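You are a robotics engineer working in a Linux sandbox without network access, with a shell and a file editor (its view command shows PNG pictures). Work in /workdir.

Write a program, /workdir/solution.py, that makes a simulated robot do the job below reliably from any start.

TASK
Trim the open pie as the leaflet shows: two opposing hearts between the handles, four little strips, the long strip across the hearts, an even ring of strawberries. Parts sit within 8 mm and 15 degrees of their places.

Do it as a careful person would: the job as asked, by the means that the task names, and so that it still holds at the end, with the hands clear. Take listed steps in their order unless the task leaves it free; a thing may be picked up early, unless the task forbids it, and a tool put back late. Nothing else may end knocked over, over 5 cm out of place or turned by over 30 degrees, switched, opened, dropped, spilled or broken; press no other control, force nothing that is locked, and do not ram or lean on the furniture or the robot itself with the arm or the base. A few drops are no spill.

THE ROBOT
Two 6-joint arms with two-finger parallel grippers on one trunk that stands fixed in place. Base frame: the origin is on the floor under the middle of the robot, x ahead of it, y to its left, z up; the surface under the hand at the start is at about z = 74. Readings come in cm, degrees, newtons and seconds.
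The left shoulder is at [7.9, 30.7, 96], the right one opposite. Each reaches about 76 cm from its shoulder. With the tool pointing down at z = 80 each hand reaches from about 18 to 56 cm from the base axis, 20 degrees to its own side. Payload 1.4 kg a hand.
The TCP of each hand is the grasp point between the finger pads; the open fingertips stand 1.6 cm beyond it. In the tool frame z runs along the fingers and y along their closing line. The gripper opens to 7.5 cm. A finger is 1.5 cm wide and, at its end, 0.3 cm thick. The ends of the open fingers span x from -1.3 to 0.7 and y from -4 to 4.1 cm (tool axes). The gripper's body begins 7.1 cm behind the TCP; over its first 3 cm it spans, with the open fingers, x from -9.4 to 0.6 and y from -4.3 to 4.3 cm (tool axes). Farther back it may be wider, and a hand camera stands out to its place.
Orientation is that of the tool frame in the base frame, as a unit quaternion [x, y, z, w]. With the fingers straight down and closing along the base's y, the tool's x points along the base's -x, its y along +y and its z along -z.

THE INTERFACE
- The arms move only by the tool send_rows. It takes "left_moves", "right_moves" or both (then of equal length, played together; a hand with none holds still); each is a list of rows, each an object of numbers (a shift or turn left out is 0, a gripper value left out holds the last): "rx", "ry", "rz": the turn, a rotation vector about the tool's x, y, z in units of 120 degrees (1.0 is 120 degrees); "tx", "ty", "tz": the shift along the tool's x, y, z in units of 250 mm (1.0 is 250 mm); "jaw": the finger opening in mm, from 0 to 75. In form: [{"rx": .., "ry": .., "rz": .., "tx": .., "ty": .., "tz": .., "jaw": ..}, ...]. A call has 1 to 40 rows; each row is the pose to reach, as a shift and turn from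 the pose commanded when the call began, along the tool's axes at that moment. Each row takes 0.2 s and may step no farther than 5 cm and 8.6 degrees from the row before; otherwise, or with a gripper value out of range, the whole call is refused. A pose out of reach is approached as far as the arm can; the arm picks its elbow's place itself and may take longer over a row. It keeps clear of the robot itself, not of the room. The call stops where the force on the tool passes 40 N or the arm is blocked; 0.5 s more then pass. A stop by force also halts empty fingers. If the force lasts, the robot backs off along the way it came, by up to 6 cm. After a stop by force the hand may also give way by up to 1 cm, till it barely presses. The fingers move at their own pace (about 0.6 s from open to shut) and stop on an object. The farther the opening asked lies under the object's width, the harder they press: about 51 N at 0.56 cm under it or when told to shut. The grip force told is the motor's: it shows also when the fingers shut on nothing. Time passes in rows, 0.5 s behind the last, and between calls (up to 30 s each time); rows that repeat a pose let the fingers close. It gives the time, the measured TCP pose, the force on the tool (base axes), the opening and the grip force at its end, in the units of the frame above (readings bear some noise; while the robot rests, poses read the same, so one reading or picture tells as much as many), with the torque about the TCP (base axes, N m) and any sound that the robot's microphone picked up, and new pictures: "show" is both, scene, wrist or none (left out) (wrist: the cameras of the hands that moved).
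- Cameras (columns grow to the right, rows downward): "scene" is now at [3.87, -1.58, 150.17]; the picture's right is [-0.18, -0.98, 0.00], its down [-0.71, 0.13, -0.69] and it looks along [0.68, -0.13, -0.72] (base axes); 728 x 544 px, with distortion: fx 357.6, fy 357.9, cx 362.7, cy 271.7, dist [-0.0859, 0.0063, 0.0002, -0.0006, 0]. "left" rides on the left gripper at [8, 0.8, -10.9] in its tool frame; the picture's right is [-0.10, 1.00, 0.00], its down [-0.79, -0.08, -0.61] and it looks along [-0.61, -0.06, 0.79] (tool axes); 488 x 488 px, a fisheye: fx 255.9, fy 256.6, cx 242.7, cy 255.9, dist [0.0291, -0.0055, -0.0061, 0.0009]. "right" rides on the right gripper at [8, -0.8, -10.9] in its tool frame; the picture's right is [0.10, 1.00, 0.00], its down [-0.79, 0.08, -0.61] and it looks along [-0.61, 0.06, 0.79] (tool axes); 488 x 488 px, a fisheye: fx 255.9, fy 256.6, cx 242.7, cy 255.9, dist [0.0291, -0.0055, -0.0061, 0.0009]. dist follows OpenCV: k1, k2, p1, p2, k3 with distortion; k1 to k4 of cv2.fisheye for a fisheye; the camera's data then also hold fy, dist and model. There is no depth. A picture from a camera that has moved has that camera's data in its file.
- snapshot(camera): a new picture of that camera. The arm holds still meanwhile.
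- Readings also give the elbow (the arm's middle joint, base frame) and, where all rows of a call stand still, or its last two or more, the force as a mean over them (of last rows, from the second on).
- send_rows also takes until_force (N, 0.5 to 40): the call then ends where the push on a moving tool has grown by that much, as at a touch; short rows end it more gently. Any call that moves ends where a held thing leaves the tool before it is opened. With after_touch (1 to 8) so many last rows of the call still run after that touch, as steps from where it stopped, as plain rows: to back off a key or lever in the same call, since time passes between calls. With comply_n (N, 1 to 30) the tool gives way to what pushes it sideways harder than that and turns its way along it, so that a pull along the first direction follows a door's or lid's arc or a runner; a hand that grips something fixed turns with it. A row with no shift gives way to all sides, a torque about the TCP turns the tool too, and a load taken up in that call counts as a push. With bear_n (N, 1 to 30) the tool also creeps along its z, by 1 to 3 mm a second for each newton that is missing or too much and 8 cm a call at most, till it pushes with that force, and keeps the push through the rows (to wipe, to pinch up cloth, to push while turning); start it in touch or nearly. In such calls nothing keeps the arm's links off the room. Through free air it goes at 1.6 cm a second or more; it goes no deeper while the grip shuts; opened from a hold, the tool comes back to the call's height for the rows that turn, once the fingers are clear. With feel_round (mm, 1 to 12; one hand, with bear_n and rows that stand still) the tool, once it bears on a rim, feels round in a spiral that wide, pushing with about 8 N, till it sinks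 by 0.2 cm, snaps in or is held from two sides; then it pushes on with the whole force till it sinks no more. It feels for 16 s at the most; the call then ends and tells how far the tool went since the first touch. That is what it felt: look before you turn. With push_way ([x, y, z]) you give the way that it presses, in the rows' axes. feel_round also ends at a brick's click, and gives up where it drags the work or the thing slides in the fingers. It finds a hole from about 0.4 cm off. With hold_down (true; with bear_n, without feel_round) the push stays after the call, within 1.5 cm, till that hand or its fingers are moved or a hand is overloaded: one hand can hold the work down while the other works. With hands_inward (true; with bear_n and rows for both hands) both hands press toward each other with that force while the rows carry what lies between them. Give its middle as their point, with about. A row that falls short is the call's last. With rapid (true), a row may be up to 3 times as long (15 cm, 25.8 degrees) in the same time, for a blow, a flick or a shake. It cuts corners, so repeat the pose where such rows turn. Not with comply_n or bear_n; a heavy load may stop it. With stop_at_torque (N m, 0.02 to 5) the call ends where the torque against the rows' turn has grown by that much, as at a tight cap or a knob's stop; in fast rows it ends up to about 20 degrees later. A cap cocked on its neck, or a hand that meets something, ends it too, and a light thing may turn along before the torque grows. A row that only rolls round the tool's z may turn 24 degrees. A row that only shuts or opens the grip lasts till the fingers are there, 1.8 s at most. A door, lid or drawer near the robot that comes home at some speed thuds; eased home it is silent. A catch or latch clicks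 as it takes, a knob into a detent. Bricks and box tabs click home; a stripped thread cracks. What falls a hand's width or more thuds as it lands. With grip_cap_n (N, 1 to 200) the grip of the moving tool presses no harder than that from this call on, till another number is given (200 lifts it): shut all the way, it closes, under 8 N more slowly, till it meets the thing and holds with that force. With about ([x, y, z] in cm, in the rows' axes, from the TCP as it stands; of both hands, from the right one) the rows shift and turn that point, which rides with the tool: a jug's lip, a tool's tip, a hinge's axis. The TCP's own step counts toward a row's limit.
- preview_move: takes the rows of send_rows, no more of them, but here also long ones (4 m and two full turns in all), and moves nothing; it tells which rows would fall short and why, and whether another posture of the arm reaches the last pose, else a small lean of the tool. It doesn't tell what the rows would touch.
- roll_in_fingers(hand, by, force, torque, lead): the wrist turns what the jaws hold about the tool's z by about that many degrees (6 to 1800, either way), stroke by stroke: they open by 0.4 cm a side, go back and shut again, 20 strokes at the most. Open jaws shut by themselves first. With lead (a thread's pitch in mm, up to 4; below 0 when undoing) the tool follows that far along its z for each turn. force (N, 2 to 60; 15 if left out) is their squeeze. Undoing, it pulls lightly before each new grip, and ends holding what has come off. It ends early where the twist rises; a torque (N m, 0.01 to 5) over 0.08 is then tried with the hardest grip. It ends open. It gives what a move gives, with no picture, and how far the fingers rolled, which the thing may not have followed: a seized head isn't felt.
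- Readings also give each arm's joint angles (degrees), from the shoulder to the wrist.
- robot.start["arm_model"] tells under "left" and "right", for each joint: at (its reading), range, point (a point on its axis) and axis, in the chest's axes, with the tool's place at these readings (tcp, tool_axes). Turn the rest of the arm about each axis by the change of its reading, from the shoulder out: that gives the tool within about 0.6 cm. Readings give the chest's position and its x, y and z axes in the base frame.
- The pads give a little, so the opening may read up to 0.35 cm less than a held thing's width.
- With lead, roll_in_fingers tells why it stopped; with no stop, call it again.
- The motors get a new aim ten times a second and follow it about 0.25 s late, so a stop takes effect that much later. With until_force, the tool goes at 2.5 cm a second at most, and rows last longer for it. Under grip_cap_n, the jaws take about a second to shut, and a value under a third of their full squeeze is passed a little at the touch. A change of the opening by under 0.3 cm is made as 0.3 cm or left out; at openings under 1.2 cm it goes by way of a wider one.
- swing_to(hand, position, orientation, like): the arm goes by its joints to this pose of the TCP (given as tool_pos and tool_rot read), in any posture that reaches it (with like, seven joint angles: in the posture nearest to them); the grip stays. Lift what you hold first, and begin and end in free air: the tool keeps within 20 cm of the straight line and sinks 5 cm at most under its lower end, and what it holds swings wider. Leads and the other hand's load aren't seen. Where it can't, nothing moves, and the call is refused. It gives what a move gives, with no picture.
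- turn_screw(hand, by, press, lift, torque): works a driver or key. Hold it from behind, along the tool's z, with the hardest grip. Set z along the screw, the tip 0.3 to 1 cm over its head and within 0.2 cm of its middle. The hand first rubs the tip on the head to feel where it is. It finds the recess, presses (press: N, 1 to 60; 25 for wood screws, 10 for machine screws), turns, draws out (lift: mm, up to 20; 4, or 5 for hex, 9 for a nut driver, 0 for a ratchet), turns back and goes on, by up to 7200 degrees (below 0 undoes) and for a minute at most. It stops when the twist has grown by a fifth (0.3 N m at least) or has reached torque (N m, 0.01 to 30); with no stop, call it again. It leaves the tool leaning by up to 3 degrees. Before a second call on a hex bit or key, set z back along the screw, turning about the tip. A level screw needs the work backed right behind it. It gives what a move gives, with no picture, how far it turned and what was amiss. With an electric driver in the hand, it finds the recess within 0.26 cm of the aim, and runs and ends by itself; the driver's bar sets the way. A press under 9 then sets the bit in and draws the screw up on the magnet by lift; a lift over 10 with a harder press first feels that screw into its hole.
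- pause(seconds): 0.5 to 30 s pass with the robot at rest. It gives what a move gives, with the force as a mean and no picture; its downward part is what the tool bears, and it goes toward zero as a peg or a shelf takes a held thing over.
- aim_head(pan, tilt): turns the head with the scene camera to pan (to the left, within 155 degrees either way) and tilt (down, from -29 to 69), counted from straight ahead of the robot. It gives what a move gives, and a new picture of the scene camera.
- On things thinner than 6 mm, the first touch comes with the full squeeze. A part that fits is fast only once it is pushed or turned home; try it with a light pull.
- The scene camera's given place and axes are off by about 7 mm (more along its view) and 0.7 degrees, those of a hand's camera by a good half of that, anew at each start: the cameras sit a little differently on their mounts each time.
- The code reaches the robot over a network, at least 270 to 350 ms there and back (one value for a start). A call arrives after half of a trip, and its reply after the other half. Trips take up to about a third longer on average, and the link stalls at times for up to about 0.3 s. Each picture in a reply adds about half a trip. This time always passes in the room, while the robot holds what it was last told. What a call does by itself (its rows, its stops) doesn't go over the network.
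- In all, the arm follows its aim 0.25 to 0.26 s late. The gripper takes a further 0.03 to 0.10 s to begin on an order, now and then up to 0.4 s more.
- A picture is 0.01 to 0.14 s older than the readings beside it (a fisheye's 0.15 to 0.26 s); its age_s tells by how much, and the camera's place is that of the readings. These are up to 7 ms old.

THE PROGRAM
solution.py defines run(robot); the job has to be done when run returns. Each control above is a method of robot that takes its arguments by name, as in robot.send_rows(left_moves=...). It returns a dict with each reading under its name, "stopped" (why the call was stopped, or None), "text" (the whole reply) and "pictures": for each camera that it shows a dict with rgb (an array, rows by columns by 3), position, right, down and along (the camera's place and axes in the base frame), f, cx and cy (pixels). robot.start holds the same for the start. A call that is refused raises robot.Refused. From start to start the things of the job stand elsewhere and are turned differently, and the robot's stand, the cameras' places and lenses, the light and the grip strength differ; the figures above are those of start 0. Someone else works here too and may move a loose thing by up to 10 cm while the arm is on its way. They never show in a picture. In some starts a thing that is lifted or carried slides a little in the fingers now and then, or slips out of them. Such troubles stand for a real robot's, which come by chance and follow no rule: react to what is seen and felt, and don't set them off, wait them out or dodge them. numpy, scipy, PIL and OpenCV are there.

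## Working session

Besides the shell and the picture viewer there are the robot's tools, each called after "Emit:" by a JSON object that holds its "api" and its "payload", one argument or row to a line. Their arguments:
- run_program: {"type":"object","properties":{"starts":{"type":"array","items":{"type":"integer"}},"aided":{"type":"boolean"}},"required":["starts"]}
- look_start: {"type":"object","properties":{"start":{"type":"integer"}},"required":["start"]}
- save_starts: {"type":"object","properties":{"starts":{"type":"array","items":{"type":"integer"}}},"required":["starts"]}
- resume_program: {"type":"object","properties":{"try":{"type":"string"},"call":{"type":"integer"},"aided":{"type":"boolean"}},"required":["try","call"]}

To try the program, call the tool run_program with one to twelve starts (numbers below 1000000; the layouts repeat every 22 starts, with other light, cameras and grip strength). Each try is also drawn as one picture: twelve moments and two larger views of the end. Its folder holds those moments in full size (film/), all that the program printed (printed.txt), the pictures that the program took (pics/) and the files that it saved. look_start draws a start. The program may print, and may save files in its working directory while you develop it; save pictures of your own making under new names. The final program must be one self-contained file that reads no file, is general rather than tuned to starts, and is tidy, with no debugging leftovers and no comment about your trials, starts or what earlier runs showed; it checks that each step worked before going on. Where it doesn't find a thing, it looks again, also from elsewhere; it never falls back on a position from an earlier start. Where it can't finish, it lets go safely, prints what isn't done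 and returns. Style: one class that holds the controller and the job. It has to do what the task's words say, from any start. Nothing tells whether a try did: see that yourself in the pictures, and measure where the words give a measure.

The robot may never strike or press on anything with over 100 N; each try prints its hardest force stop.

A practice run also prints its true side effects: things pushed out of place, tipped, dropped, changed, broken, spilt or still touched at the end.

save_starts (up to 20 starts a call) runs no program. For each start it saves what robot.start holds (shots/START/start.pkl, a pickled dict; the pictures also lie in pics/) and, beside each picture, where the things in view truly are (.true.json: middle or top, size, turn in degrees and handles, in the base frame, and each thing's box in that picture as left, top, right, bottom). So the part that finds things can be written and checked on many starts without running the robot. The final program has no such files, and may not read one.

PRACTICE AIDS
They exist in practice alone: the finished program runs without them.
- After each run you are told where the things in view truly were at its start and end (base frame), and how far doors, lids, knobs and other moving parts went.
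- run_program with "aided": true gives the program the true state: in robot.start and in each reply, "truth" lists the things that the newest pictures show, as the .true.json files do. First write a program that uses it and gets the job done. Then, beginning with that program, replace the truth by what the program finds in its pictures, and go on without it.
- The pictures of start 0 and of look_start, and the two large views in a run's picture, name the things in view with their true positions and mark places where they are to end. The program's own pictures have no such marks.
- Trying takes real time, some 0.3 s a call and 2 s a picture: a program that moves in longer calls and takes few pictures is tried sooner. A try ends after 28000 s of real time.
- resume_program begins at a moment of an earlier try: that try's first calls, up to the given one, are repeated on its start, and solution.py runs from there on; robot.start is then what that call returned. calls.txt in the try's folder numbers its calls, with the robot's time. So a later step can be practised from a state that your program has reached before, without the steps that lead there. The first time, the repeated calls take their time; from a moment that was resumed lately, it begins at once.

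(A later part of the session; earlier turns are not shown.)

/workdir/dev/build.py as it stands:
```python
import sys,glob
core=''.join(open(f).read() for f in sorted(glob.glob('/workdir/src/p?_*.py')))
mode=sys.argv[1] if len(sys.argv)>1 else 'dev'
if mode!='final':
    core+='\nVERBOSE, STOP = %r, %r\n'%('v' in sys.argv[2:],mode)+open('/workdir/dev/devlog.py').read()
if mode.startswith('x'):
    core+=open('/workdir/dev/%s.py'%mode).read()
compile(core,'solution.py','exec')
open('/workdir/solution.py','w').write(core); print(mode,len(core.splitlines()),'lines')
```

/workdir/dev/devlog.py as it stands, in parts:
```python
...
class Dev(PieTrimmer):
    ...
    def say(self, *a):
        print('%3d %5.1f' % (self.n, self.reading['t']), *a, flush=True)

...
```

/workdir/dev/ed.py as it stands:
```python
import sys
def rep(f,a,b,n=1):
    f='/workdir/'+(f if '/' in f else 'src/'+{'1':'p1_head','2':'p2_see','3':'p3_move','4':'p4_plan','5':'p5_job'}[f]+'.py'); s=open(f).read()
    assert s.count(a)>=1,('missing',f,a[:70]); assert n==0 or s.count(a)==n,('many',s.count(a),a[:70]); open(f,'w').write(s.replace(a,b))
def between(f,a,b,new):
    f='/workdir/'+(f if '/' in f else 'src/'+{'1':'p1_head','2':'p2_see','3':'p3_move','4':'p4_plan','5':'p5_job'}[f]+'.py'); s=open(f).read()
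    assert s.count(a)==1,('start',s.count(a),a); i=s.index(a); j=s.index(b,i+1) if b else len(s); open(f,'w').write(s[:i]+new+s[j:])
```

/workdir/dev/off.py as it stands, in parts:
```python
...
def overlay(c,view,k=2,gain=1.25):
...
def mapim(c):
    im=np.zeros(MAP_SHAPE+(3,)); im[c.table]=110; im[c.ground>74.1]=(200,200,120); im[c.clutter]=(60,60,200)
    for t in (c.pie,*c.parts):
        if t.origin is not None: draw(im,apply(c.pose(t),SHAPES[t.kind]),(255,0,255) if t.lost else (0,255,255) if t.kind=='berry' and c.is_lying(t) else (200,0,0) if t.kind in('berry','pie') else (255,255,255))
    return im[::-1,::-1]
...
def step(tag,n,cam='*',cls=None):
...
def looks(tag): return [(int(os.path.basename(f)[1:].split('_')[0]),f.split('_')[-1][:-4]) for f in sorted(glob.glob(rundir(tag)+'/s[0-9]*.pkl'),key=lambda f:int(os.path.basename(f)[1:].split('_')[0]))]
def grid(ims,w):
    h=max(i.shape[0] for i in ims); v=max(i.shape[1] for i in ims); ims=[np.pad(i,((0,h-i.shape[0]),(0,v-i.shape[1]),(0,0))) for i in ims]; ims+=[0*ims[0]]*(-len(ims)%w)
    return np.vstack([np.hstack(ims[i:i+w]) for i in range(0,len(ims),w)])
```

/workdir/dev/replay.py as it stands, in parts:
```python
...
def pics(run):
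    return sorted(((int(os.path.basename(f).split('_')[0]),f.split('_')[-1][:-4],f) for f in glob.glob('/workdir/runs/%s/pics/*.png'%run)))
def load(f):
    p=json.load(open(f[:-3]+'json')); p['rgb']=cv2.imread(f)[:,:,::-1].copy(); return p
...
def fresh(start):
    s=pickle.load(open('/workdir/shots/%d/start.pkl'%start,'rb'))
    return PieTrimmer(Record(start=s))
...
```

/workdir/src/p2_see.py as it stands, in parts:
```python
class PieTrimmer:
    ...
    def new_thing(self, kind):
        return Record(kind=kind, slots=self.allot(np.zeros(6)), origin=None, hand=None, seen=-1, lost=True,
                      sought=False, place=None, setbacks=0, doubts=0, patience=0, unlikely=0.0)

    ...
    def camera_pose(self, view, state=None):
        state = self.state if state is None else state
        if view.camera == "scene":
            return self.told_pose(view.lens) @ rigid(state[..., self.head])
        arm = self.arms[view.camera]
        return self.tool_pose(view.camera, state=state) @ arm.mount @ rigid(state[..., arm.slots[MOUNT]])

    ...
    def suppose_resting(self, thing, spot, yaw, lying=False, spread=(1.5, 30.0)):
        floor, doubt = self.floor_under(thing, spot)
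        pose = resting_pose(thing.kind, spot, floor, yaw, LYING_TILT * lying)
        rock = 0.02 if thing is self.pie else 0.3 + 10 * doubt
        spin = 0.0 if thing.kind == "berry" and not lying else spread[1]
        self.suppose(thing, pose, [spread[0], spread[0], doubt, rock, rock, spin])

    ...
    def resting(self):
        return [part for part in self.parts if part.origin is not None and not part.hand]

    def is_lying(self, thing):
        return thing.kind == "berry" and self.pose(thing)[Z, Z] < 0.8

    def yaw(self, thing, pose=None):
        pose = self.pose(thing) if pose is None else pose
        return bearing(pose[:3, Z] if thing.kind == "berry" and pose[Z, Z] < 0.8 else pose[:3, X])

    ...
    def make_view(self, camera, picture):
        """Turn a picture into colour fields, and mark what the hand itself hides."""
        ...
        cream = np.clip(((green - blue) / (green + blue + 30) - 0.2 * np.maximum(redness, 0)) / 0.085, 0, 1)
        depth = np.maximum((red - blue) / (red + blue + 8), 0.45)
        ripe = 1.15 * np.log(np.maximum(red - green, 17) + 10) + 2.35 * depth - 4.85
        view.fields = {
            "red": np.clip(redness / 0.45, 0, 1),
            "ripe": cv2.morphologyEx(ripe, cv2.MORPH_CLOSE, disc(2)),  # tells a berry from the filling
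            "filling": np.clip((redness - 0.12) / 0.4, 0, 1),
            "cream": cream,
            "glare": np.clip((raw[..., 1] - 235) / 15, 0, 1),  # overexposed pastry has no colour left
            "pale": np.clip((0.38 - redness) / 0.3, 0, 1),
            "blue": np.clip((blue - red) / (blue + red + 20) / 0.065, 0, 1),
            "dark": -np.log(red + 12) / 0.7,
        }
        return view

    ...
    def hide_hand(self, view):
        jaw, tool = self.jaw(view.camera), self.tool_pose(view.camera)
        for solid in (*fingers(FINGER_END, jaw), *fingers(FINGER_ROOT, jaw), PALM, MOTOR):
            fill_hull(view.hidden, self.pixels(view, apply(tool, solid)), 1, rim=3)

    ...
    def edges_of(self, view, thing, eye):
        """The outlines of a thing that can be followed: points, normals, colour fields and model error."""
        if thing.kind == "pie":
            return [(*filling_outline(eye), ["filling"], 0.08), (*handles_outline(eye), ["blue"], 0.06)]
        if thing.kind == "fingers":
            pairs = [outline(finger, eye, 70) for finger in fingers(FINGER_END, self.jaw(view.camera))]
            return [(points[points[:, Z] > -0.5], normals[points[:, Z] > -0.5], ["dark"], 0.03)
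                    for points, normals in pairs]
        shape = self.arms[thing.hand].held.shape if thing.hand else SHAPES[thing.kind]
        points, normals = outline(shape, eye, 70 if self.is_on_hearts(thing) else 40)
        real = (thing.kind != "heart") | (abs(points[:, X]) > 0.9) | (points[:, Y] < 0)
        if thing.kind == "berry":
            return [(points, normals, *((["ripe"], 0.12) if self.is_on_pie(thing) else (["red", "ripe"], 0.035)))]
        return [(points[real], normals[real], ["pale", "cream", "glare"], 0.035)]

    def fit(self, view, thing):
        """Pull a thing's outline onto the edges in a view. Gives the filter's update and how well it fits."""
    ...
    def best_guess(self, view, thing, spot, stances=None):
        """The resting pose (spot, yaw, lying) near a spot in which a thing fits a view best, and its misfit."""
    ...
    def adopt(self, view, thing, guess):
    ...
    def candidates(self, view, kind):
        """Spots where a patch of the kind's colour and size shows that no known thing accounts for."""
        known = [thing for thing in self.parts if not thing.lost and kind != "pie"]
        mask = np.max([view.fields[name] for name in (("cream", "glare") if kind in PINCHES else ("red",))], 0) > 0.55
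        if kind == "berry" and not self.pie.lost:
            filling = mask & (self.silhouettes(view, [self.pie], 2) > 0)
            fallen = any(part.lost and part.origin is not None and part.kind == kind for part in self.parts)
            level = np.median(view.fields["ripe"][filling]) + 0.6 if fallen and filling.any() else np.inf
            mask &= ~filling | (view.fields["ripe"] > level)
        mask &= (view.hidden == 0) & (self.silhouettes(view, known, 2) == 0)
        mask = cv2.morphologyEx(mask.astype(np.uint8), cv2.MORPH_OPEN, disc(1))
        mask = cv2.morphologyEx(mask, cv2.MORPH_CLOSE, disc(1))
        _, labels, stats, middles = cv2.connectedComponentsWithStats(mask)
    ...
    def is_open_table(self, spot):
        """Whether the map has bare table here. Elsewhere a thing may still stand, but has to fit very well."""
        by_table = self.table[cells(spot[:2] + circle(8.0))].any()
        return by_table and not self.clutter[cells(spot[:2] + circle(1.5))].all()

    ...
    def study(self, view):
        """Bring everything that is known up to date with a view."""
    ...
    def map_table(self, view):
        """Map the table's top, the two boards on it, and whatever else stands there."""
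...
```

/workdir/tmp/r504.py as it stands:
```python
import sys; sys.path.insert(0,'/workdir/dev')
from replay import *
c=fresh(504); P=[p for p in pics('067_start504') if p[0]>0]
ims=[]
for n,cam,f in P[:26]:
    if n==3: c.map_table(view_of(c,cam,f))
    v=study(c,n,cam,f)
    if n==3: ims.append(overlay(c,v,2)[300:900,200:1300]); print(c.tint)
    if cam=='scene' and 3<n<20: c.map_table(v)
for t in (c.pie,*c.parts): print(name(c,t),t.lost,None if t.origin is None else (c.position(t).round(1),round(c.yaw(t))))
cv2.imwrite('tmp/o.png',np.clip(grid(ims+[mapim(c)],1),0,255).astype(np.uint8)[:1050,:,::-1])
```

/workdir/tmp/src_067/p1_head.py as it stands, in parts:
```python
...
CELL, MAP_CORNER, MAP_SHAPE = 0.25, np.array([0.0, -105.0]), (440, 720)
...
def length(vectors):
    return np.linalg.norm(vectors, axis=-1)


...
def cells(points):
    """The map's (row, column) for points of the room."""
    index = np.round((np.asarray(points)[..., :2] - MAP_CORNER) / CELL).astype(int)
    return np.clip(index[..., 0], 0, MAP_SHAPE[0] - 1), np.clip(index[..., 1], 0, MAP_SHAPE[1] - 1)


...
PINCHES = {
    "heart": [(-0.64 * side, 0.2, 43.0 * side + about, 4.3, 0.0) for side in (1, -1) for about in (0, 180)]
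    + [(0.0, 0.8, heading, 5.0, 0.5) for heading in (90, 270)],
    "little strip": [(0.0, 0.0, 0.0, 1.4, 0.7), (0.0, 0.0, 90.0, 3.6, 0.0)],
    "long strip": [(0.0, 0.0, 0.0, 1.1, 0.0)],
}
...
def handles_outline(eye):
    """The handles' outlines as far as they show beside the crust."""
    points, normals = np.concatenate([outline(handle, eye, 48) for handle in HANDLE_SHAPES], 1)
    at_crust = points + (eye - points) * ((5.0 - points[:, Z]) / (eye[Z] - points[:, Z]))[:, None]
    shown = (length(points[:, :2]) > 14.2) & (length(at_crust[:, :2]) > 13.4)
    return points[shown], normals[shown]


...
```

```bash
cd /workdir && (python tmp/light2.py 2000 2050 > tmp/l2a.txt 2>&1 &  python tmp/r504.py > tmp/r504.txt 2>&1; python tmp/light2.py 2050 2085 > tmp/l2b.txt 2>&1; wait); cat tmp/r504.txt; cat tmp/l2a.txt tmp/l2b.txt | grep -v "miss  extra \[\]" | cut -c1-200
```

```text
3 scene jaw 0.0 pie seen xxxxxxx miss 28.74/4 36.40/10 27.50/89 +pie[ 61.6 -14.   74. ] +he0[51.1 15.4 75.2] +he1[52.  23.9 75.2] +li2[43.6 27.1 75.2] +li3[42.6 17.7 75.2] +li4[43.1 22.4 75.2] +li5[42.2 13.  75.2] +lo6[45.2  7.7 75.2] +be7[ 33.9 -40.2  75.7] +be8[ 44.9 -29.5  75.7] +be9[ 42.9 -45.7  75.7] +be10[ 52.5 -60.8  75.7] +be11[ 72.9 -57.1  75.7] +be12[ 56.5 -49.2  76.5] +be13[ 35.5 -20.   75.7] +be14[ 71.8 -34.6  75.7] +be15[ 60.6 -59.9  75.2] +be16[ 44.2 -52.9  75.2]
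{'scene': array([1.02, 0.99, 0.99], dtype=float32)}
6 left jaw 4.0 pie seen ....... miss 28.58/4 36.19/11 27.37/88
8 left jaw 4.3 pie seen ....... miss 28.58/4 36.18/11 27.38/87
9 left jaw 4.2 pie seen ....... miss 28.55/3 36.14/11 27.36/87
11 left jaw 4.6 pie seen ....... miss 28.56/3 36.16/11 27.37/87
12 left jaw 4.6 pie seen ....... miss 28.57/3 36.16/12 27.38/87
19 right jaw 4.9 pie seen x.....x miss 28.60/3 36.17/12 27.40/87
21 right jaw 5.0 pie seen ....... miss 28.61/3 36.16/12 27.42/87
23 right jaw 5.0  seen ....... miss 28.65/3 36.22/12 27.45/87
25 right jaw 5.0 pie seen ....... miss 28.59/3 36.16/12 27.41/87
26 right jaw 5.0  seen ....... miss 28.61/3 36.18/12 27.42/87
30 scene jaw 0.0 pie seen xxxxxxx miss 28.64/3 36.21/12 27.45/87
31 scene jaw 0.0 pie seen xxxxxxx miss 28.66/3 36.24/12 27.46/87
32 scene jaw 0.0 pie seen xxxxxxx miss 28.62/2 36.22/12 27.42/87
33 scene jaw 0.0 pie seen xxxxxxx miss 28.66/2 36.27/12 27.44/87
34 right jaw 5.0  seen ....... miss 28.66/2 36.27/12 27.44/87
35 right jaw 5.0  seen ....... miss 28.66/2 36.27/12 27.44/87
37 right jaw 5.0 pie seen ....... miss 28.65/2 36.26/12 27.44/87
38 right jaw 5.0  seen ....... miss 28.64/2 36.25/12 27.43/87
40 right jaw 5.1  seen xx...xx miss 28.66/2 36.27/13 27.46/87
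41 right jaw 5.0 pie seen ....... miss 28.65/2 36.26/13 27.46/87
43 right jaw 5.1 pie seen ..xxxxx miss 28.66/2 36.26/13 27.46/87
44 right jaw 5.1 pie seen xx....x miss 28.66/2 36.28/13 27.46/87
49 left jaw 4.5 pie seen xxxxxxx miss 28.66/2 36.28/13 27.46/87
52 right jaw 4.2  seen xxxxxxx miss 28.67/2 36.29/13 27.48/87
53 right jaw 4.2  seen xx.x.xx miss 28.67/2 36.29/13 27.48/87
pie False (array([ 61.3, -13.9,  74. ]), 91)
he0 False (array([50.4, 15.3, 75.2]), -87)
he1 False (array([51.1, 23.7, 75.1]), -102)
li2 False (array([42.7, 26.9, 75.2]), -9)
li3 False (array([41.9, 17.6, 75.2]), -9)
li4 False (array([42.3, 22.2, 75.2]), -1)
li5 False (array([41.5, 12.9, 75.2]), 179)
lo6 False (array([44.7,  7.6, 75.2]), 177)
be7 False (array([ 34.2, -40.8,  75.6]), 0)
be8 False (array([ 45.1, -29.9,  75.6]), 0)
be9 False (array([ 43.3, -46.3,  75.6]), 0)
be10 False (array([ 53.1, -61.6,  75.8]), 0)
be11 False (array([ 73.4, -57.4,  75.8]), 0)
be12 False (array([ 57. , -49.7,  76.5]), 0)
be13 False (array([ 35.4, -20.3,  75.7]), 0)
be14 False (array([ 71.9, -34.6,  75.7]), 0)
be15 False (array([ 61.3, -60.6,  75.2]), -80)
be16 False (array([ 44.7, -53.7,  75.2]), 175)
2000 pie True truth 16 found 17 miss  extra [('be', 73, -59)] floor 1 inclutter 0 lying 2
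2001 pie True truth 16 found 13 miss arrr extra [('be', 42, -48)] floor 0 inclutter 0 lying 0
2002 pie True truth 16 found 14 miss arrr extra [('li', 42, 10), ('be', 71, -35)] floor 0 inclutter 0 lying 0
2003 pie True truth 16 found 17 miss  extra [('be', 43, -40)] floor 2 inclutter 0 lying 2
2004 pie True truth 16 found 15 miss ar extra [('be', 63, -16)] floor 0 inclutter 0 lying 0
2005 pie True truth 16 found 17 miss  extra [('be', 70, -48)] floor 0 inclutter 1 lying 0
2006 pie True truth 16 found 13 miss rrrr extra [('be', 39, -27)] floor 3 inclutter 7 lying 0
2007 pie True truth 16 found 14 miss aarr extra [('li', 38, -9), ('be', 43, -66)] floor 0 inclutter 0 lying 0
2008 pie True truth 16 found 17 miss  extra [('be', 48, -53)] floor 0 inclutter 0 lying 0
2009 pie True truth 16 found 17 miss  extra [('be', 49, -36)] floor 0 inclutter 0 lying 0
2010 pie True truth 16 found 13 miss aarr extra [('be', 43, -81)] floor 0 inclutter 0 lying 0
2011 pie True truth 16 found 17 miss  extra [('be', 48, -57)] floor 0 inclutter 0 lying 1
2012 pie True truth 16 found 17 miss  extra [('be', 77, -30)] floor 0 inclutter 0 lying 0
2013 pie True truth 16 found 17 miss  extra [('be', 47, -24)] floor 1 inclutter 0 lying 1
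2014 pie True truth 16 found 17 miss  extra [('be', 47, -27)] floor 1 inclutter 0 lying 2
2015 pie True truth 16 found 17 miss  extra [('be', 41, -48)] floor 0 inclutter 0 lying 0
2016 pie True truth 16 found 15 miss rr extra [('be', 53, -21)] floor 3 inclutter 4 lying 1
2017 pie True truth 16 found 13 miss arrr extra [('be', 45, -17)] floor 0 inclutter 0 lying 0
2018 pie True truth 16 found 15 miss arr extra [('li', 46, 8), ('be', 42, -19)] floor 0 inclutter 0 lying 3
2019 pie True truth 16 found 17 miss  extra [('be', 60, -30)] floor 0 inclutter 0 lying 0
2020 pie True truth 16 found 17 miss  extra [('be', 49, -53)] floor 0 inclutter 0 lying 1
2021 pie True truth 16 found 15 miss ar extra [('be', 45, -52)] floor 1 inclutter 0 lying 1
2022 pie True truth 16 found 17 miss  extra [('be', 71, -59)] floor 1 inclutter 0 lying 2
2023 pie True truth 16 found 13 miss arrr extra [('be', 41, -49)] floor 0 inclutter 0 lying 0
2024 pie True truth 16 found 17 miss  extra [('be', 71, -34)] floor 0 inclutter 0 lying 0
2025 pie True truth 16 found 11 miss rrrrr extra [] floor 4 inclutter 6 lying 1
2026 pie True truth 16 found 15 miss aar extra [('li', 56, 44), ('be', 64, -16)] floor 0 inclutter 0 lying 0
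2027 pie True truth 16 found 11 miss arrrr extra [] floor 3 inclutter 5 lying 0
2028 pie False truth 16 found 13 miss rrrr extra [('be', 41, -27)] floor 3 inclutter 3 lying 1
2029 pie True truth 16 found 14 miss aarr extra [('li', 53, 54), ('be', 42, -65)] floor 0 inclutter 0 lying 0
2030 pie True truth 16 found 17 miss  extra [('be', 47, -54)] floor 0 inclutter 0 lying 0
2031 pie True truth 16 found 12 miss rrrr extra [] floor 3 inclutter 4 lying 0
2032 pie True truth 16 found 13 miss ar extra [] floor 0 inclutter 0 lying 0
2033 pie False truth 16 found 14 miss rrr extra [('be', 47, -58)] floor 3 inclutter 2 lying 1
2034 pie True truth 16 found 17 miss  extra [('be', 76, -29)] floor 0 inclutter 0 lying 0
2035 pie True truth 16 found 17 miss  extra [('be', 46, -24)] floor 0 inclutter 0 lying 1
2036 pie False truth 16 found 15 miss arr extra [('li', 37, 21), ('be', 46, -28)] floor 0 inclutter 0 lying 2
2037 pie True truth 16 found 17 miss  extra [('be', 43, -48)] floor 0 inclutter 0 lying 0
2038 pie True truth 16 found 17 miss  extra [('be', 53, -20)] floor 1 inclutter 0 lying 2
2039 pie True truth 16 found 15 miss rr extra [('be', 45, -18)] floor 0 inclutter 0 lying 0
2040 pie True truth 16 found 14 miss aarr extra [('li', 45, 7), ('be', 41, -19)] floor 3 inclutter 0 lying 3
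2041 pie True truth 16 found 17 miss  extra [('be', 62, -29)] floor 0 inclutter 0 lying 0
2042 pie True truth 16 found 17 miss  extra [('be', 47, -54)] floor 1 inclutter 0 lying 1
2043 pie True truth 16 found 15 miss ar extra [('be', 43, -51)] floor 0 inclutter 0 lying 1
2044 pie True truth 16 found 12 miss arrr extra [] floor 3 inclutter 5 lying 2
2045 pie True truth 16 found 13 miss rrrr extra [('be', 41, -49)] floor 3 inclutter 7 lying 1
2046 pie True truth 16 found 15 miss arr extra [('li', 42, 10), ('be', 72, -35)] floor 0 inclutter 0 lying 0
2047 pie True truth 16 found 17 miss  extra [('be', 44, -40)] floor 1 inclutter 0 lying 2
2048 pie True truth 16 found 13 miss aarr extra [('be', 62, -14)] floor 0 inclutter 0 lying 0
2049 pie True truth 16 found 16 miss a extra [('be', 71, -45)] floor 0 inclutter 0 lying 0
2050 pie True truth 16 found 17 miss  extra [('be', 40, -27)] floor 1 inclutter 0 lying 1
2051 pie True truth 16 found 10 miss aarrrr extra [] floor 2 inclutter 4 lying 0
2052 pie True truth 16 found 17 miss  extra [('be', 48, -53)] floor 0 inclutter 0 lying 0
2053 pie True truth 16 found 17 miss  extra [('be', 48, -35)] floor 0 inclutter 0 lying 0
2054 pie True truth 16 found 13 miss aarr extra [('be', 43, -82)] floor 0 inclutter 0 lying 0
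2055 pie True truth 16 found 17 miss  extra [('be', 48, -57)] floor 1 inclutter 0 lying 1
2056 pie True truth 16 found 17 miss  extra [('be', 77, -31)] floor 0 inclutter 0 lying 0
2057 pie True truth 16 found 15 miss rr extra [('be', 47, -24)] floor 1 inclutter 0 lying 1
2058 pie False truth 16 found 14 miss arr extra [('be', 48, -26)] floor 2 inclutter 0 lying 2
2059 pie False truth 16 found 8 miss aarrrrrrr extra [('be', 41, -48)] floor 3 inclutter 2 lying 0
2060 pie True truth 16 found 16 miss r extra [('be', 54, -21)] floor 3 inclutter 5 lying 1
2061 pie True truth 16 found 13 miss arrr extra [('be', 46, -18)] floor 0 inclutter 0 lying 0
2062 pie True truth 16 found 17 miss  extra [('be', 41, -19)] floor 1 inclutter 0 lying 4
2063 pie True truth 16 found 12 miss rrrr extra [] floor 4 inclutter 4 lying 0
2064 pie True truth 16 found 17 miss  extra [('be', 46, -53)] floor 1 inclutter 0 lying 1
2065 pie True truth 16 found 15 miss ar extra [('be', 43, -52)] floor 0 inclutter 0 lying 1
2066 pie True truth 16 found 14 miss rrr extra [('be', 73, -59)] floor 3 inclutter 6 lying 2
2067 pie True truth 16 found 14 miss rrr extra [('be', 43, -47)] floor 3 inclutter 5 lying 0
2068 pie True truth 16 found 17 miss  extra [('be', 72, -34)] floor 0 inclutter 0 lying 0
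2069 pie True truth 16 found 17 miss  extra [('be', 45, -40)] floor 0 inclutter 0 lying 2
2070 pie True truth 16 found 15 miss ar extra [('be', 64, -16)] floor 0 inclutter 0 lying 0
2071 pie True truth 16 found 16 miss a extra [('be', 70, -45)] floor 0 inclutter 0 lying 0
2072 pie True truth 16 found 14 miss rrr extra [('be', 40, -27)] floor 3 inclutter 5 lying 1
2073 pie True truth 16 found 10 miss aarrrr extra [] floor 2 inclutter 4 lying 0
2074 pie True truth 16 found 17 miss  extra [('be', 47, -53)] floor 0 inclutter 0 lying 0
2075 pie True truth 16 found 17 miss  extra [('be', 48, -35)] floor 0 inclutter 0 lying 0
2076 pie True truth 16 found 12 miss aarr extra [] floor 0 inclutter 0 lying 0
2077 pie True truth 16 found 17 miss  extra [('be', 49, -58)] floor 1 inclutter 0 lying 1
2078 pie True truth 16 found 17 miss  extra [('be', 76, -30)] floor 0 inclutter 0 lying 0
2079 pie True truth 16 found 17 miss  extra [('be', 47, -24)] floor 1 inclutter 0 lying 1
2080 pie False truth 16 found 15 miss ar extra [('be', 47, -27)] floor 2 inclutter 0 lying 2
2081 pie True truth 16 found 17 miss  extra [('be', 43, -48)] floor 0 inclutter 0 lying 0
2082 pie True truth 16 found 17 miss  extra [('be', 52, -20)] floor 0 inclutter 0 lying 2
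2083 pie True truth 16 found 15 miss rr extra [('be', 44, -18)] floor 0 inclutter 2 lying 0
2084 pie True truth 16 found 17 miss  extra [('be', 42, -18)] floor 2 inclutter 0 lying 3
```

```bash
cd /workdir && cat > tmp/past2.py <<'E'
import sys; sys.path.insert(0,'/workdir/dev')
from off import *
part=int(sys.argv[1])
tags=[os.path.basename(d) for d in sorted(glob.glob('runs/0[46]*_start*')) if glob.glob(d+'/s003_scene.pkl')]
seen=set(); T=[]
for t in tags[::-1]:
    s=t.split('start')[1]
    if s not in seen: seen.add(s); T.append(t)
t0=time.time(); views=glary=0
for t in T[part::2]:
    L=[l for l in looks(t) if l[0]>8]
    if len(L)<40: continue
    for n,cam in L[:60:3]+[l for l in L if l[1]=='scene'][:2]:
        if time.time()-t0>540: break
        f=glob.glob('runs/%s/pics/%03d_%s.png'%(t,n,cam))
        if f and (cv2.imread(f[0])[...,1]>243).sum()<150: views+=1; continue
        c,v=step(t,n,cam); views+=1
        if (v.fields['glare']>.55).sum()<150: continue
        glary+=1
        c.study(v); eye=c.camera_pose(v)[:3,3]
        if any(p.lost for p in c.parts[:7]): continue
        for kind in PINCHES:
            spare=c.new_thing(kind)
            new=c.candidates(v,kind); g=v.fields['glare']; v.fields['glare']=0*g; old=c.candidates(v,kind); v.fields['glare']=g
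            for s in new:
                b=c.best_guess(v,spare,s)
                if b.misfit<(.35 if c.is_open_table(s) else .1):
                    print(t,n,cam,kind,s.round(1),'misfit %.2f'%b.misfit,'OLD' if any(length(o-s)<1 for o in old) else 'NEW',flush=True)
print(t,'views',views,'glary',glary)
E
(python tmp/past2.py 0 > tmp/p0.txt 2>&1 & python tmp/past2.py 1 > tmp/p1.txt 2>&1; wait); cat tmp/p0.txt tmp/p1.txt
```

```text
060_start401 86 right little strip [38.5 -8.9 75.2] misfit 0.22 OLD
049_start148 188 right little strip [46.9  7.7 75.2] misfit 0.27 OLD
041_start38 182 right little strip [47.5  7.5 75.2] misfit 0.22 OLD
041_start27 130 right heart [ 56.9 -50.5  75.2] misfit 0.26 NEW
041_start27 144 right heart [ 45.3 -50.3  75.2] misfit 0.12 NEW
040_start16 views 1008 glary 101
066_start2064 155 left little strip [54.5 21.3 75.2] misfit 0.22 OLD
048_start117 174 left heart [ 45.5 -35.   75.2] misfit 0.27 NEW
048_start115 101 right little strip [39.7 -8.7 75.2] misfit 0.22 OLD
040_start0 views 1007 glary 104
```

```bash
cd /workdir && cat > tmp/g2.py <<'E'
import sys; sys.path.insert(0,'/workdir/dev')
from off import *
ims=[];B=[]
for t,n,cam,s in (('041_start27',130,'right',[56.9,-50.5,75.2]),('041_start27',144,'right',[45.3,-50.3,75.2]),('048_start117',174,'left',[45.5,-35,75.2])):
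    c,v=step(t,n,cam); c.study(v); spare=c.new_thing('heart'); b=c.best_guess(v,spare,np.array(s)); c.adopt(v,spare,b.guess); c.parts.append(spare)
    ims.append(overlay(c,v,1,1.0)); B.append(np.dstack([v.fields['glare'],v.fields['cream'],v.hidden])[::-1,::-1]*255.)
    print(c.ground[cells(np.array(s))],c.red_board[cells(np.array(s))])
cv2.imwrite('tmp/o.png',np.clip(grid(ims+B,3),0,255).astype(np.uint8)[:,:,::-1])
E
python tmp/g2.py
```

```text
74.8 0
74.8 0
74.8 0
```

View /workdir/tmp/o.png

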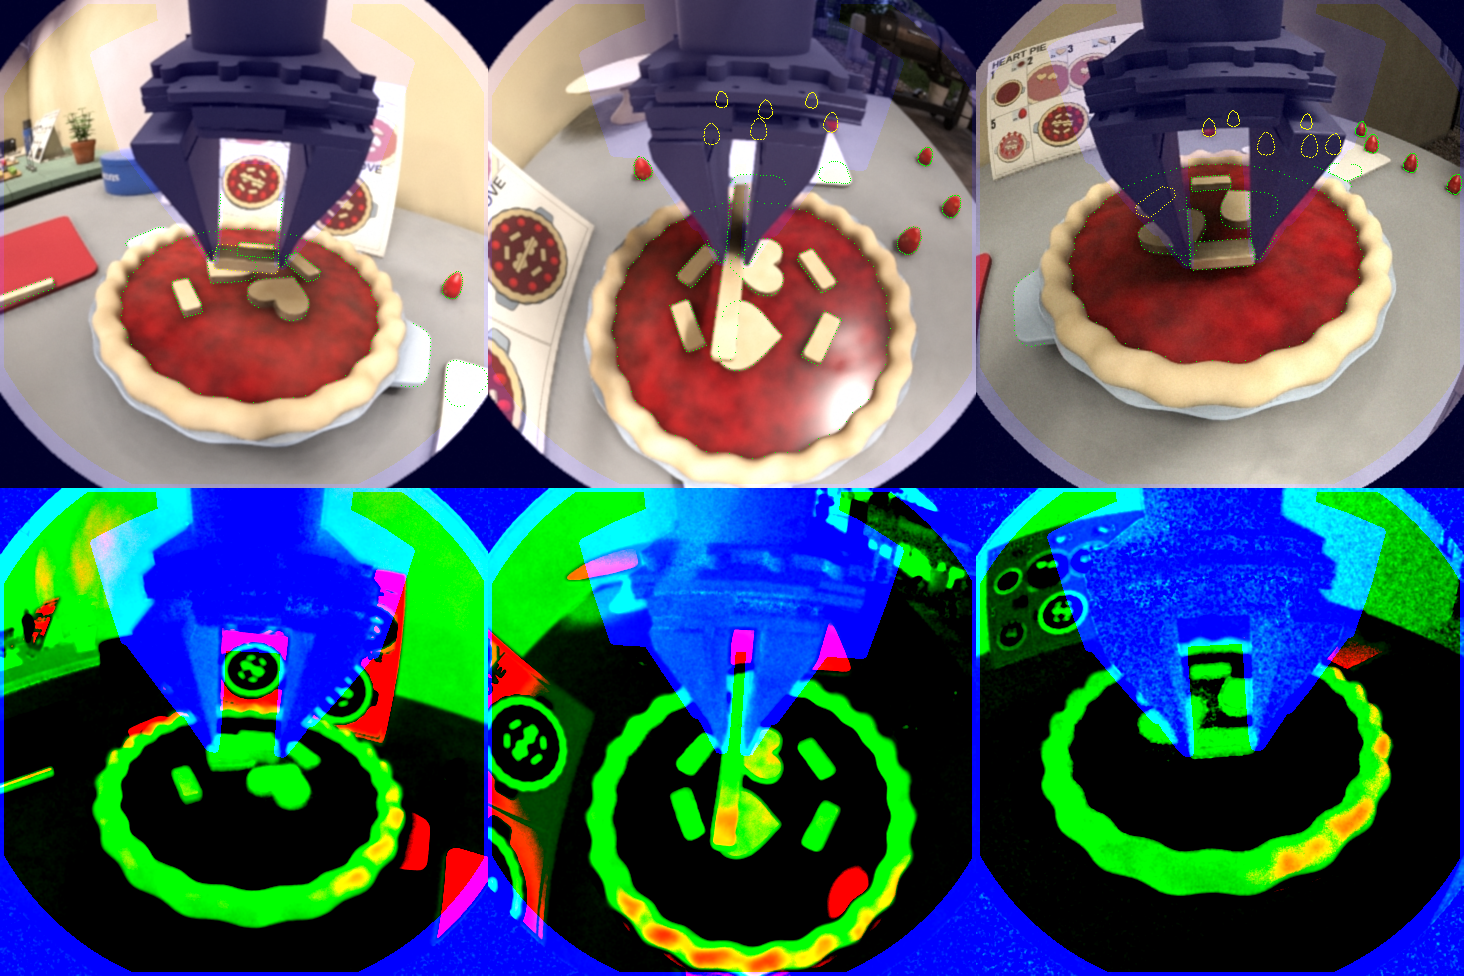

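```bash
cd /workdir && python - <<'E'
import sys; sys.path.insert(0,'dev')
from ed import *
rep('2','''        mask = np.max([view.fields[name] for name in (("cream", "glare") if kind in PINCHES else ("red",))], 0) > 0.55
''','''        mask = view.fields["cream" if kind in PINCHES else "red"] > 0.55
        if kind in PINCHES and view.camera == "scene":
            mask |= view.fields["glare"] > 0.55
''')
E
cat > tmp/g3.py <<'E'
import sys; sys.path.insert(0,'/workdir/dev')
from replay import *
ims=[]
for start,run in ((504,'067_start504'),):
  for gain in (1.0,1.08,1.16,1.25):
    c=fresh(start); n,cam,f=[p for p in pics(run) if p[0]>0][0]
    p=load(f); p['rgb']=np.clip(p['rgb']*gain,0,255).astype(np.uint8)
    v=c.make_view('scene',p)
    try: c.map_table(v)
    except Trouble as e: print(e); continue
    c.study(v)
    print(gain,'pie',not c.pie.lost and (round(c.yaw(c.pie)),round(c.fit(v,c.pie).misfit,2)),''.join('-' if t.lost else 'x' for t in c.parts),sum(c.is_lying(t) for t in c.resting()),c.clutter.sum()*CELL**2)
    ims.append(overlay(c,v,1,1.0)[130:450,80:640]); ims.append(cv2.resize(mapim(c),(560,320)))
cv2.imwrite('tmp/o.png',np.clip(grid(ims,2),0,255).astype(np.uint8)[:,:,::-1])
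E
python tmp/g3.py
```

```text
1.0 pie (88, np.float64(0.28)) xxxxxxxxxxxxxxxxx 2 1710.0
1.08 pie (92, np.float64(0.3)) xxxxxxxxxxxxxxxxx 2 2432.375
1.16 pie (93, np.float64(0.32)) xxxxxxxxxxxxxxxxx 2 2260.4375
1.25 pie (150, np.float64(0.32)) xxxxxxxxxxxxxxxxx 2 1590.375
```

View /workdir/tmp/o.png

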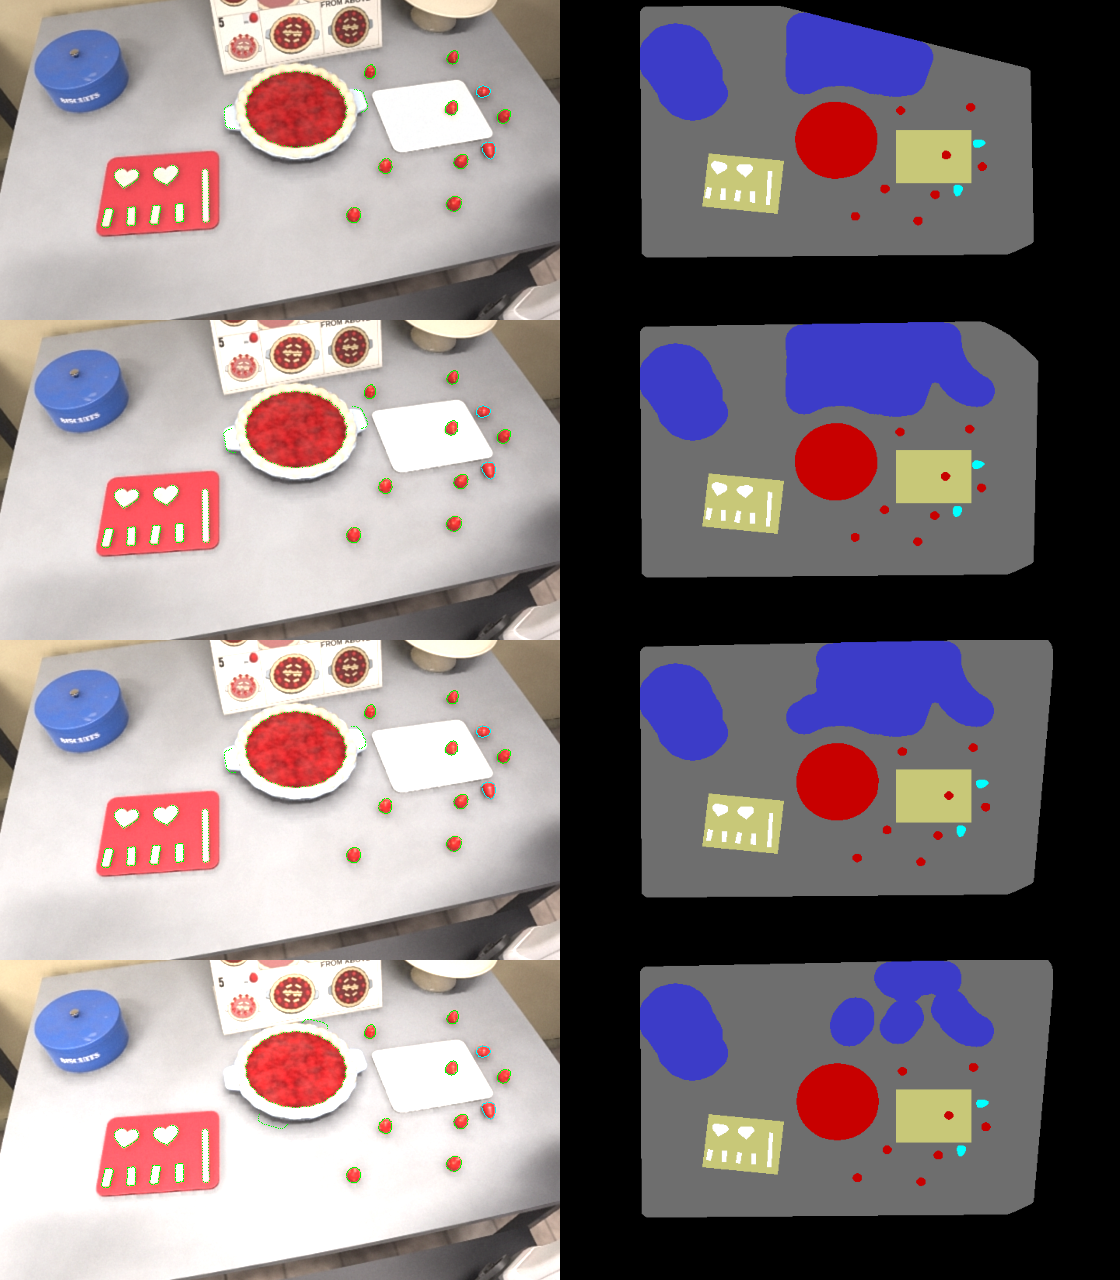

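```bash
cd /workdir && cat > tmp/g4.py <<'E'
import sys; sys.path.insert(0,'/workdir/dev')
from off import *
# the pie's fit in stored views, with and without glare as a fallback for the handles
part=int(sys.argv[1])
tags=[os.path.basename(d) for d in sorted(glob.glob('runs/0[46]*_start*')) if glob.glob(d+'/s003_scene.pkl')]
seen=set(); T=[]
for t in tags[::-1]:
    s=t.split('start')[1]
    if s not in seen: seen.add(s); T.append(t)
t0=time.time(); R=[]
for t in T[part::2]:
    L=[l for l in looks(t) if l[0]>25]
    if len(L)<40: continue
    for n,cam in L[:90:3]+[l for l in L if l[1]=='scene'][:2]:
        if time.time()-t0>400: break
        f=glob.glob('runs/%s/pics/%03d_%s.png'%(t,n,cam))
        if f and (cv2.imread(f[0])[...,1]>243).sum()<150: continue
        c,v=step(t,n,cam)
        if c.pie.lost: continue
        if cam!='scene': c.hide_hand(v)
        out=[]
        g=v.fields['glare']
        for gl in (0*g,g):
            v.fields['glare']=gl; f=c.fit(v,c.pie)
            out+=[f.misfit,f.surprise,0 if f.gain is None else (c.spread[:,f.slots]@f.gain)[c.pie.slots[5]]]
        if f.shown>.3:
            R.append(out)
            if abs(out[0]-out[3])>.02 or abs(out[2]-out[5])>.3: print(t,n,cam,np.round(out,2),flush=True)
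print(len(R),np.mean(np.abs(R),0))
E
python - <<'E'
import sys; sys.path.insert(0,'dev')
from ed import *
rep('2','(*handles_outline(eye), ["blue"], 0.06)','(*handles_outline(eye), ["blue", "glare"], 0.06)')
rep('2','# overexposed pastry has no colour left','# what is overexposed has no colour left')
E
python tmp/g3.py; (python tmp/g4.py 0 > tmp/p0.txt 2>&1 & python tmp/g4.py 1 > tmp/p1.txt 2>&1; wait); cat tmp/p0.txt tmp/p1.txt
```

```text
1.0 pie (89, np.float64(0.22)) xxxxxxxxxxxxxxxxx 2 1710.0
1.08 pie (91, np.float64(0.23)) xxxxxxxxxxxxxxxxx 2 2432.375
1.16 pie (90, np.float64(0.15)) xxxxxxxxxxxxxxxxx 2 2260.4375
1.25 pie (90, np.float64(0.15)) xxxxxxxxxxxxxxxxx 2 1590.375
066_start2059 48 right [ 0.31  5.38 -0.01  0.25  4.54 -0.02]
Traceback (most recent call last):
  File "/workdir/tmp/g4.py", line 18, in <module>
    c,v=step(t,n,cam)
        ~~~~^^^^^^^^^
  File "/workdir/dev/off.py", line 40, in step
    d=rundir(tag); f=glob.glob('%s/s%03d_%s.pkl'%(d,n,cam))[0]; cam=f.split('_')[-1][:-4]; c=restore(f,cls); p=c.reading['pictures'][cam]
                                                                                             ~~~~~~~^^^^^^^
  File "/workdir/dev/off.py", line 32, in restore
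    d=unplain(pickle.load(open(path,'rb')),{}); c=object.__new__(cls or PieTrimmer); c.__dict__.update(d)
              ~~~~~~~~~~~^^^^^^^^^^^^^^^^^
EOFError: Ran out of input
048_start113 259 right [ 0.14  0.43 -0.    0.11  0.5  -0.  ]
046_start53 133 left [ 0.44  5.9  -0.2   0.43  5.06 -0.52]
788 [0.21 1.8  0.02 0.21 1.8  0.02]
```

```bash
cd /workdir && ls dev; tail -25 dev/devlog.py; cat $(ls -t dev/x*.py | head -1)
```

```text
a1.py
a10.py
a2.py
a3.py
a4.py
a5.py
a6.py
a7.py
a8.py
a9.py
air.py
air2.py
b1.py
b2.py
b3.py
b4.py
base.py
build.py
c1.py
c2.py
cl.py
d1.py
d2.py
d3.py
d4.py
d5.py
d6.py
devlog.py
e1.py
e2.py
e3.py
e4.py
e5.py
e6.py
e7.py
e8.py
e9.py
ed.py
ev.py
exp1.py
f1.py
f2.py
far.py
fit.py
fr.py
g1.py
g2.py
g3.py
g4.py
g5.py
g6.py
g7.py
g8.py
gf.py
lg.sh
lib.py
m1.py
m2.py
m3.py
off.py
plot.py
pm.py
pm2.py
pm3.py
replay.py
rp.py
show.py
sl.sh
t1.py
t2.py
t3.py
t4.py
tm.py
xair3.py
xair4.py
xbody.py
xdepth.py
xesc.py
xfar.py
xgrip.py
xhold.py
xrake.py
xtopple.py
xv2.py
xv9.py
xvar.py
        print('TRUE max %.2f cm %.0f deg tilt %.0f' % tuple(out.max(0)), tag, 'pie', self.position(self.pie)[:2], 'home', self.home)

    def run(self):
        t0 = time.time()
        try:
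            super().run()
        except Exception:
            print(traceback.format_exc())
        self.world()
        try:
            self.end_check()
        except Exception:
            print(traceback.format_exc())
        self.dump('end.pkl')
        pickle.dump(self.calls, open('calls.pkl', 'wb'))
        print('TRUE? own max miss %.2f' % max(min(self.miss(p, i)[0] for i, d in enumerate(DESIGN) if d[0] == p.kind) for p in self.parts if p.origin is not None), 'pie', self.position(self.pie)[:2], '%.1f' % self.yaw(self.pie), 'home', self.home)
        print('real %.0f s, cpu %.0f s' % (time.time() - t0, time.process_time()))


def run(robot):
    import contextlib, sys
    with open('log.txt', 'w') as f, contextlib.redirect_stdout(f):
        Dev(robot).run()
    L = open('log.txt').read().splitlines()
    print('\n'.join(x[:110] for x in L if x.startswith(('Trouble', 'Not done', 'The pie', 'real', 'Traceback', 'TRUE')))[-900:])


def run(robot):
    c = object.__new__(PieTrimmer)
    c.robot, c.reading = robot, robot.start
    c.arms = {h: Record(lean=0.0) for h in HANDS}
    def say(tag):
        print(tag, c.joints('right').round(1), c.reading['right_tool_pos'], c.reading['right_ft_force'], (c.reading['stopped'] or '')[:70])
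    say('start')
    q0 = c.joints('right')
    for k in range(2):
        c.swing('right', c.joints('right') + [0, -22, 30, -8, 0, 0]); say('bend')
        c.swing('right', q0 + [0, -4, 0, 0, 0, 0]); say('back')
```

```bash
cd /workdir && cat > dev/xghost.py <<'E'


class Ghost(Dev):
    """Test: one little strip is believed to lie where it cannot be taken, and far views never disprove it."""
    ghost = None

    def get_bearings(self, *a):
        super().get_bearings(*a)
        if self.robot.start['t'] == 0 and not self.ghost:
            self.ghost = self.parts[3]
            self.suppose_resting(self.ghost, np.array([80.0, 60.0, 74.4]), 0.0, spread=(0.3, 3.0))
            self.say('GHOST set')

    def follow(self, view, thing):
        if thing is self.ghost and thing.origin[X, 3] > 79:
            return
        super().follow(view, thing)


Dev = Ghost
E
python dev/build.py xghost
```

```text
xghost 1958 lines
```

Emit:
{"api": "run_program", "payload": {
  "starts": [504,53]
}}

```text
start 504: the program ran to its end; ended at 1412 s after 535 calls; force stops 0; side effects: none; picture: runs/069_start504/film.png
truly, at the start (base frame, cm): thick pastry heart middle [51.3, 22.6, 75.2], turned -104.0 degrees; thick pastry heart middle [50.4, 14.3, 75.2], turned -88.0 degrees; little pastry strip middle [42.9, 26.0, 75.2], turned -10.0 degrees; little pastry strip middle [42.5, 21.3, 75.2], turned -2.0 degrees; little pastry strip middle [42.0, 16.6, 75.2], turned -10.0 degrees; little pastry strip middle [41.5, 12.0, 75.2], turned -2.0 degrees; long pastry strip middle [44.6, 6.6, 75.2], turned -4.0 degrees; hulled strawberry middle [33.5, -41.7, 75.7], turned 134.0 degrees; hulled strawberry middle [35.0, -21.2, 75.7], turned -32.0 degrees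; hulled strawberry middle [56.2, -50.8, 76.5], turned -22.0 degrees; hulled strawberry middle [52.2, -62.7, 75.7], turned 69.0 degrees; hulled strawberry middle [44.5, -30.9, 75.7], turned 107.0 degrees; hulled strawberry middle [71.3, -36.0, 75.7], turned 88.0 degrees; hulled strawberry middle [42.6, -47.3, 75.7], turned 138.0 degrees; hulled strawberry middle [60.2, -61.8, 75.2], turned -170.0 degrees; hulled strawberry middle [43.8, -54.7, 75.2], turned 99.0 degrees
truly, at the end (base frame, cm): thick pastry heart middle [59.9, -12.5, 78.7], turned -93.0 degrees; thick pastry heart middle [59.6, -18.3, 78.7], turned 88.0 degrees; little pastry strip middle [64.5, -18.4, 78.7], turned -121.0 degrees; little pastry strip middle [55.0, -12.7, 78.7], turned 58.0 degrees; little pastry strip middle [54.8, -18.0, 78.7], turned -64.0 degrees; little pastry strip middle [64.6, -12.8, 78.7], turned -63.0 degrees; long pastry strip middle [59.7, -15.4, 79.5], turned 88.0 degrees; hulled strawberry middle [65.2, -8.0, 80.0], turned -107.0 degrees; hulled strawberry middle [68.2, -18.6, 80.0], turned -92.0 degrees; hulled strawberry middle [60.0, -6.5, 80.0], turned -144.0 degrees; hulled strawberry middle [59.4, -24.2, 80.0], turned 159.0 degrees; hulled strawberry middle [68.7, -13.0, 80.0], turned 117.0 degrees; hulled strawberry middle [54.3, -8.0, 80.0], turned 71.0 degrees; hulled strawberry middle [64.8, -22.9, 80.0], turned 92.0 degrees; hulled strawberry middle [51.5, -12.4, 80.0], turned -105.0 degrees; hulled strawberry middle [54.3, -22.4, 80.0], turned 177.0 degrees
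Trouble: a heart is not where it was
The pie is trimmed.
TRUE? own max miss 0.53 pie [ 60.54 -14.2 ] 88.1 home [ 61.52 -13.74  74.02]
real 1092 s, cpu 52 s

start 53: the program ran to its end; ended at 1329 s after 486 calls; force stops 0; side effects: none; picture: runs/069_start53/film.png
truly, at the start (base frame, cm): thick pastry heart middle [62.0, 24.7, 75.2], turned -44.0 degrees; thick pastry heart middle [60.8, 15.6, 75.2], turned -79.0 degrees; little pastry strip middle [51.5, 25.9, 75.2], turned -1.0 degrees; little pastry strip middle [51.8, 21.3, 75.2], turned 7.0 degrees; little pastry strip middle [52.1, 16.6, 75.2], turned -1.0 degrees; little pastry strip middle [52.4, 11.9, 75.2], turned 7.0 degrees; long pastry strip middle [56.3, 7.1, 75.2], turned 5.0 degrees; hulled strawberry middle [51.6, -46.4, 76.5], turned -52.0 degrees; hulled strawberry middle [40.9, -40.5, 75.7], turned -170.0 degrees; hulled strawberry middle [38.1, -20.7, 75.7], turned 27.0 degrees; hulled strawberry middle [71.2, -55.3, 75.7], turned 48.0 degrees; hulled strawberry middle [79.3, -40.0, 75.7], turned -17.0 degrees; hulled strawberry middle [40.9, -29.6, 75.7], turned -18.0 degrees; hulled strawberry middle [61.3, -56.4, 76.5], turned -58.0 degrees; hulled strawberry middle [37.6, -58.4, 75.7], turned -76.0 degrees; hulled strawberry middle [43.5, -51.6, 75.2], turned -84.0 degrees
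truly, at the end (base frame, cm): thick pastry heart middle [59.3, -18.4, 78.7], turned 90.0 degrees; thick pastry heart middle [59.6, -12.8, 78.7], turned -88.0 degrees; little pastry strip middle [54.9, -12.8, 78.7], turned 58.0 degrees; little pastry strip middle [54.6, -18.3, 78.7], turned -62.0 degrees; little pastry strip middle [64.3, -18.5, 78.7], turned 60.0 degrees; little pastry strip middle [64.3, -13.0, 78.7], turned -61.0 degrees; long pastry strip middle [59.6, -15.7, 79.5], turned -91.0 degrees; hulled strawberry middle [59.8, -6.5, 80.0], turned 7.0 degrees; hulled strawberry middle [68.3, -12.7, 80.0], turned -142.0 degrees; hulled strawberry middle [68.0, -18.6, 80.0], turned -32.0 degrees; hulled strawberry middle [50.6, -18.0, 80.0], turned 165.0 degrees; hulled strawberry middle [51.0, -12.7, 80.0], turned 104.0 degrees; hulled strawberry middle [64.8, -8.1, 80.0], turned 72.0 degrees; hulled strawberry middle [54.3, -8.3, 80.0], turned -59.0 degrees; hulled strawberry middle [64.7, -23.0, 80.0], turned -107.0 degrees; hulled strawberry middle [54.4, -22.8, 80.0], turned 133.0 degrees
The pie is trimmed.
TRUE? own max miss 0.44 pie [ 59.82 -14.93] 89.2 home [ 61.31 -14.64  74.  ]
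real 1011 s, cpu 45 s
```

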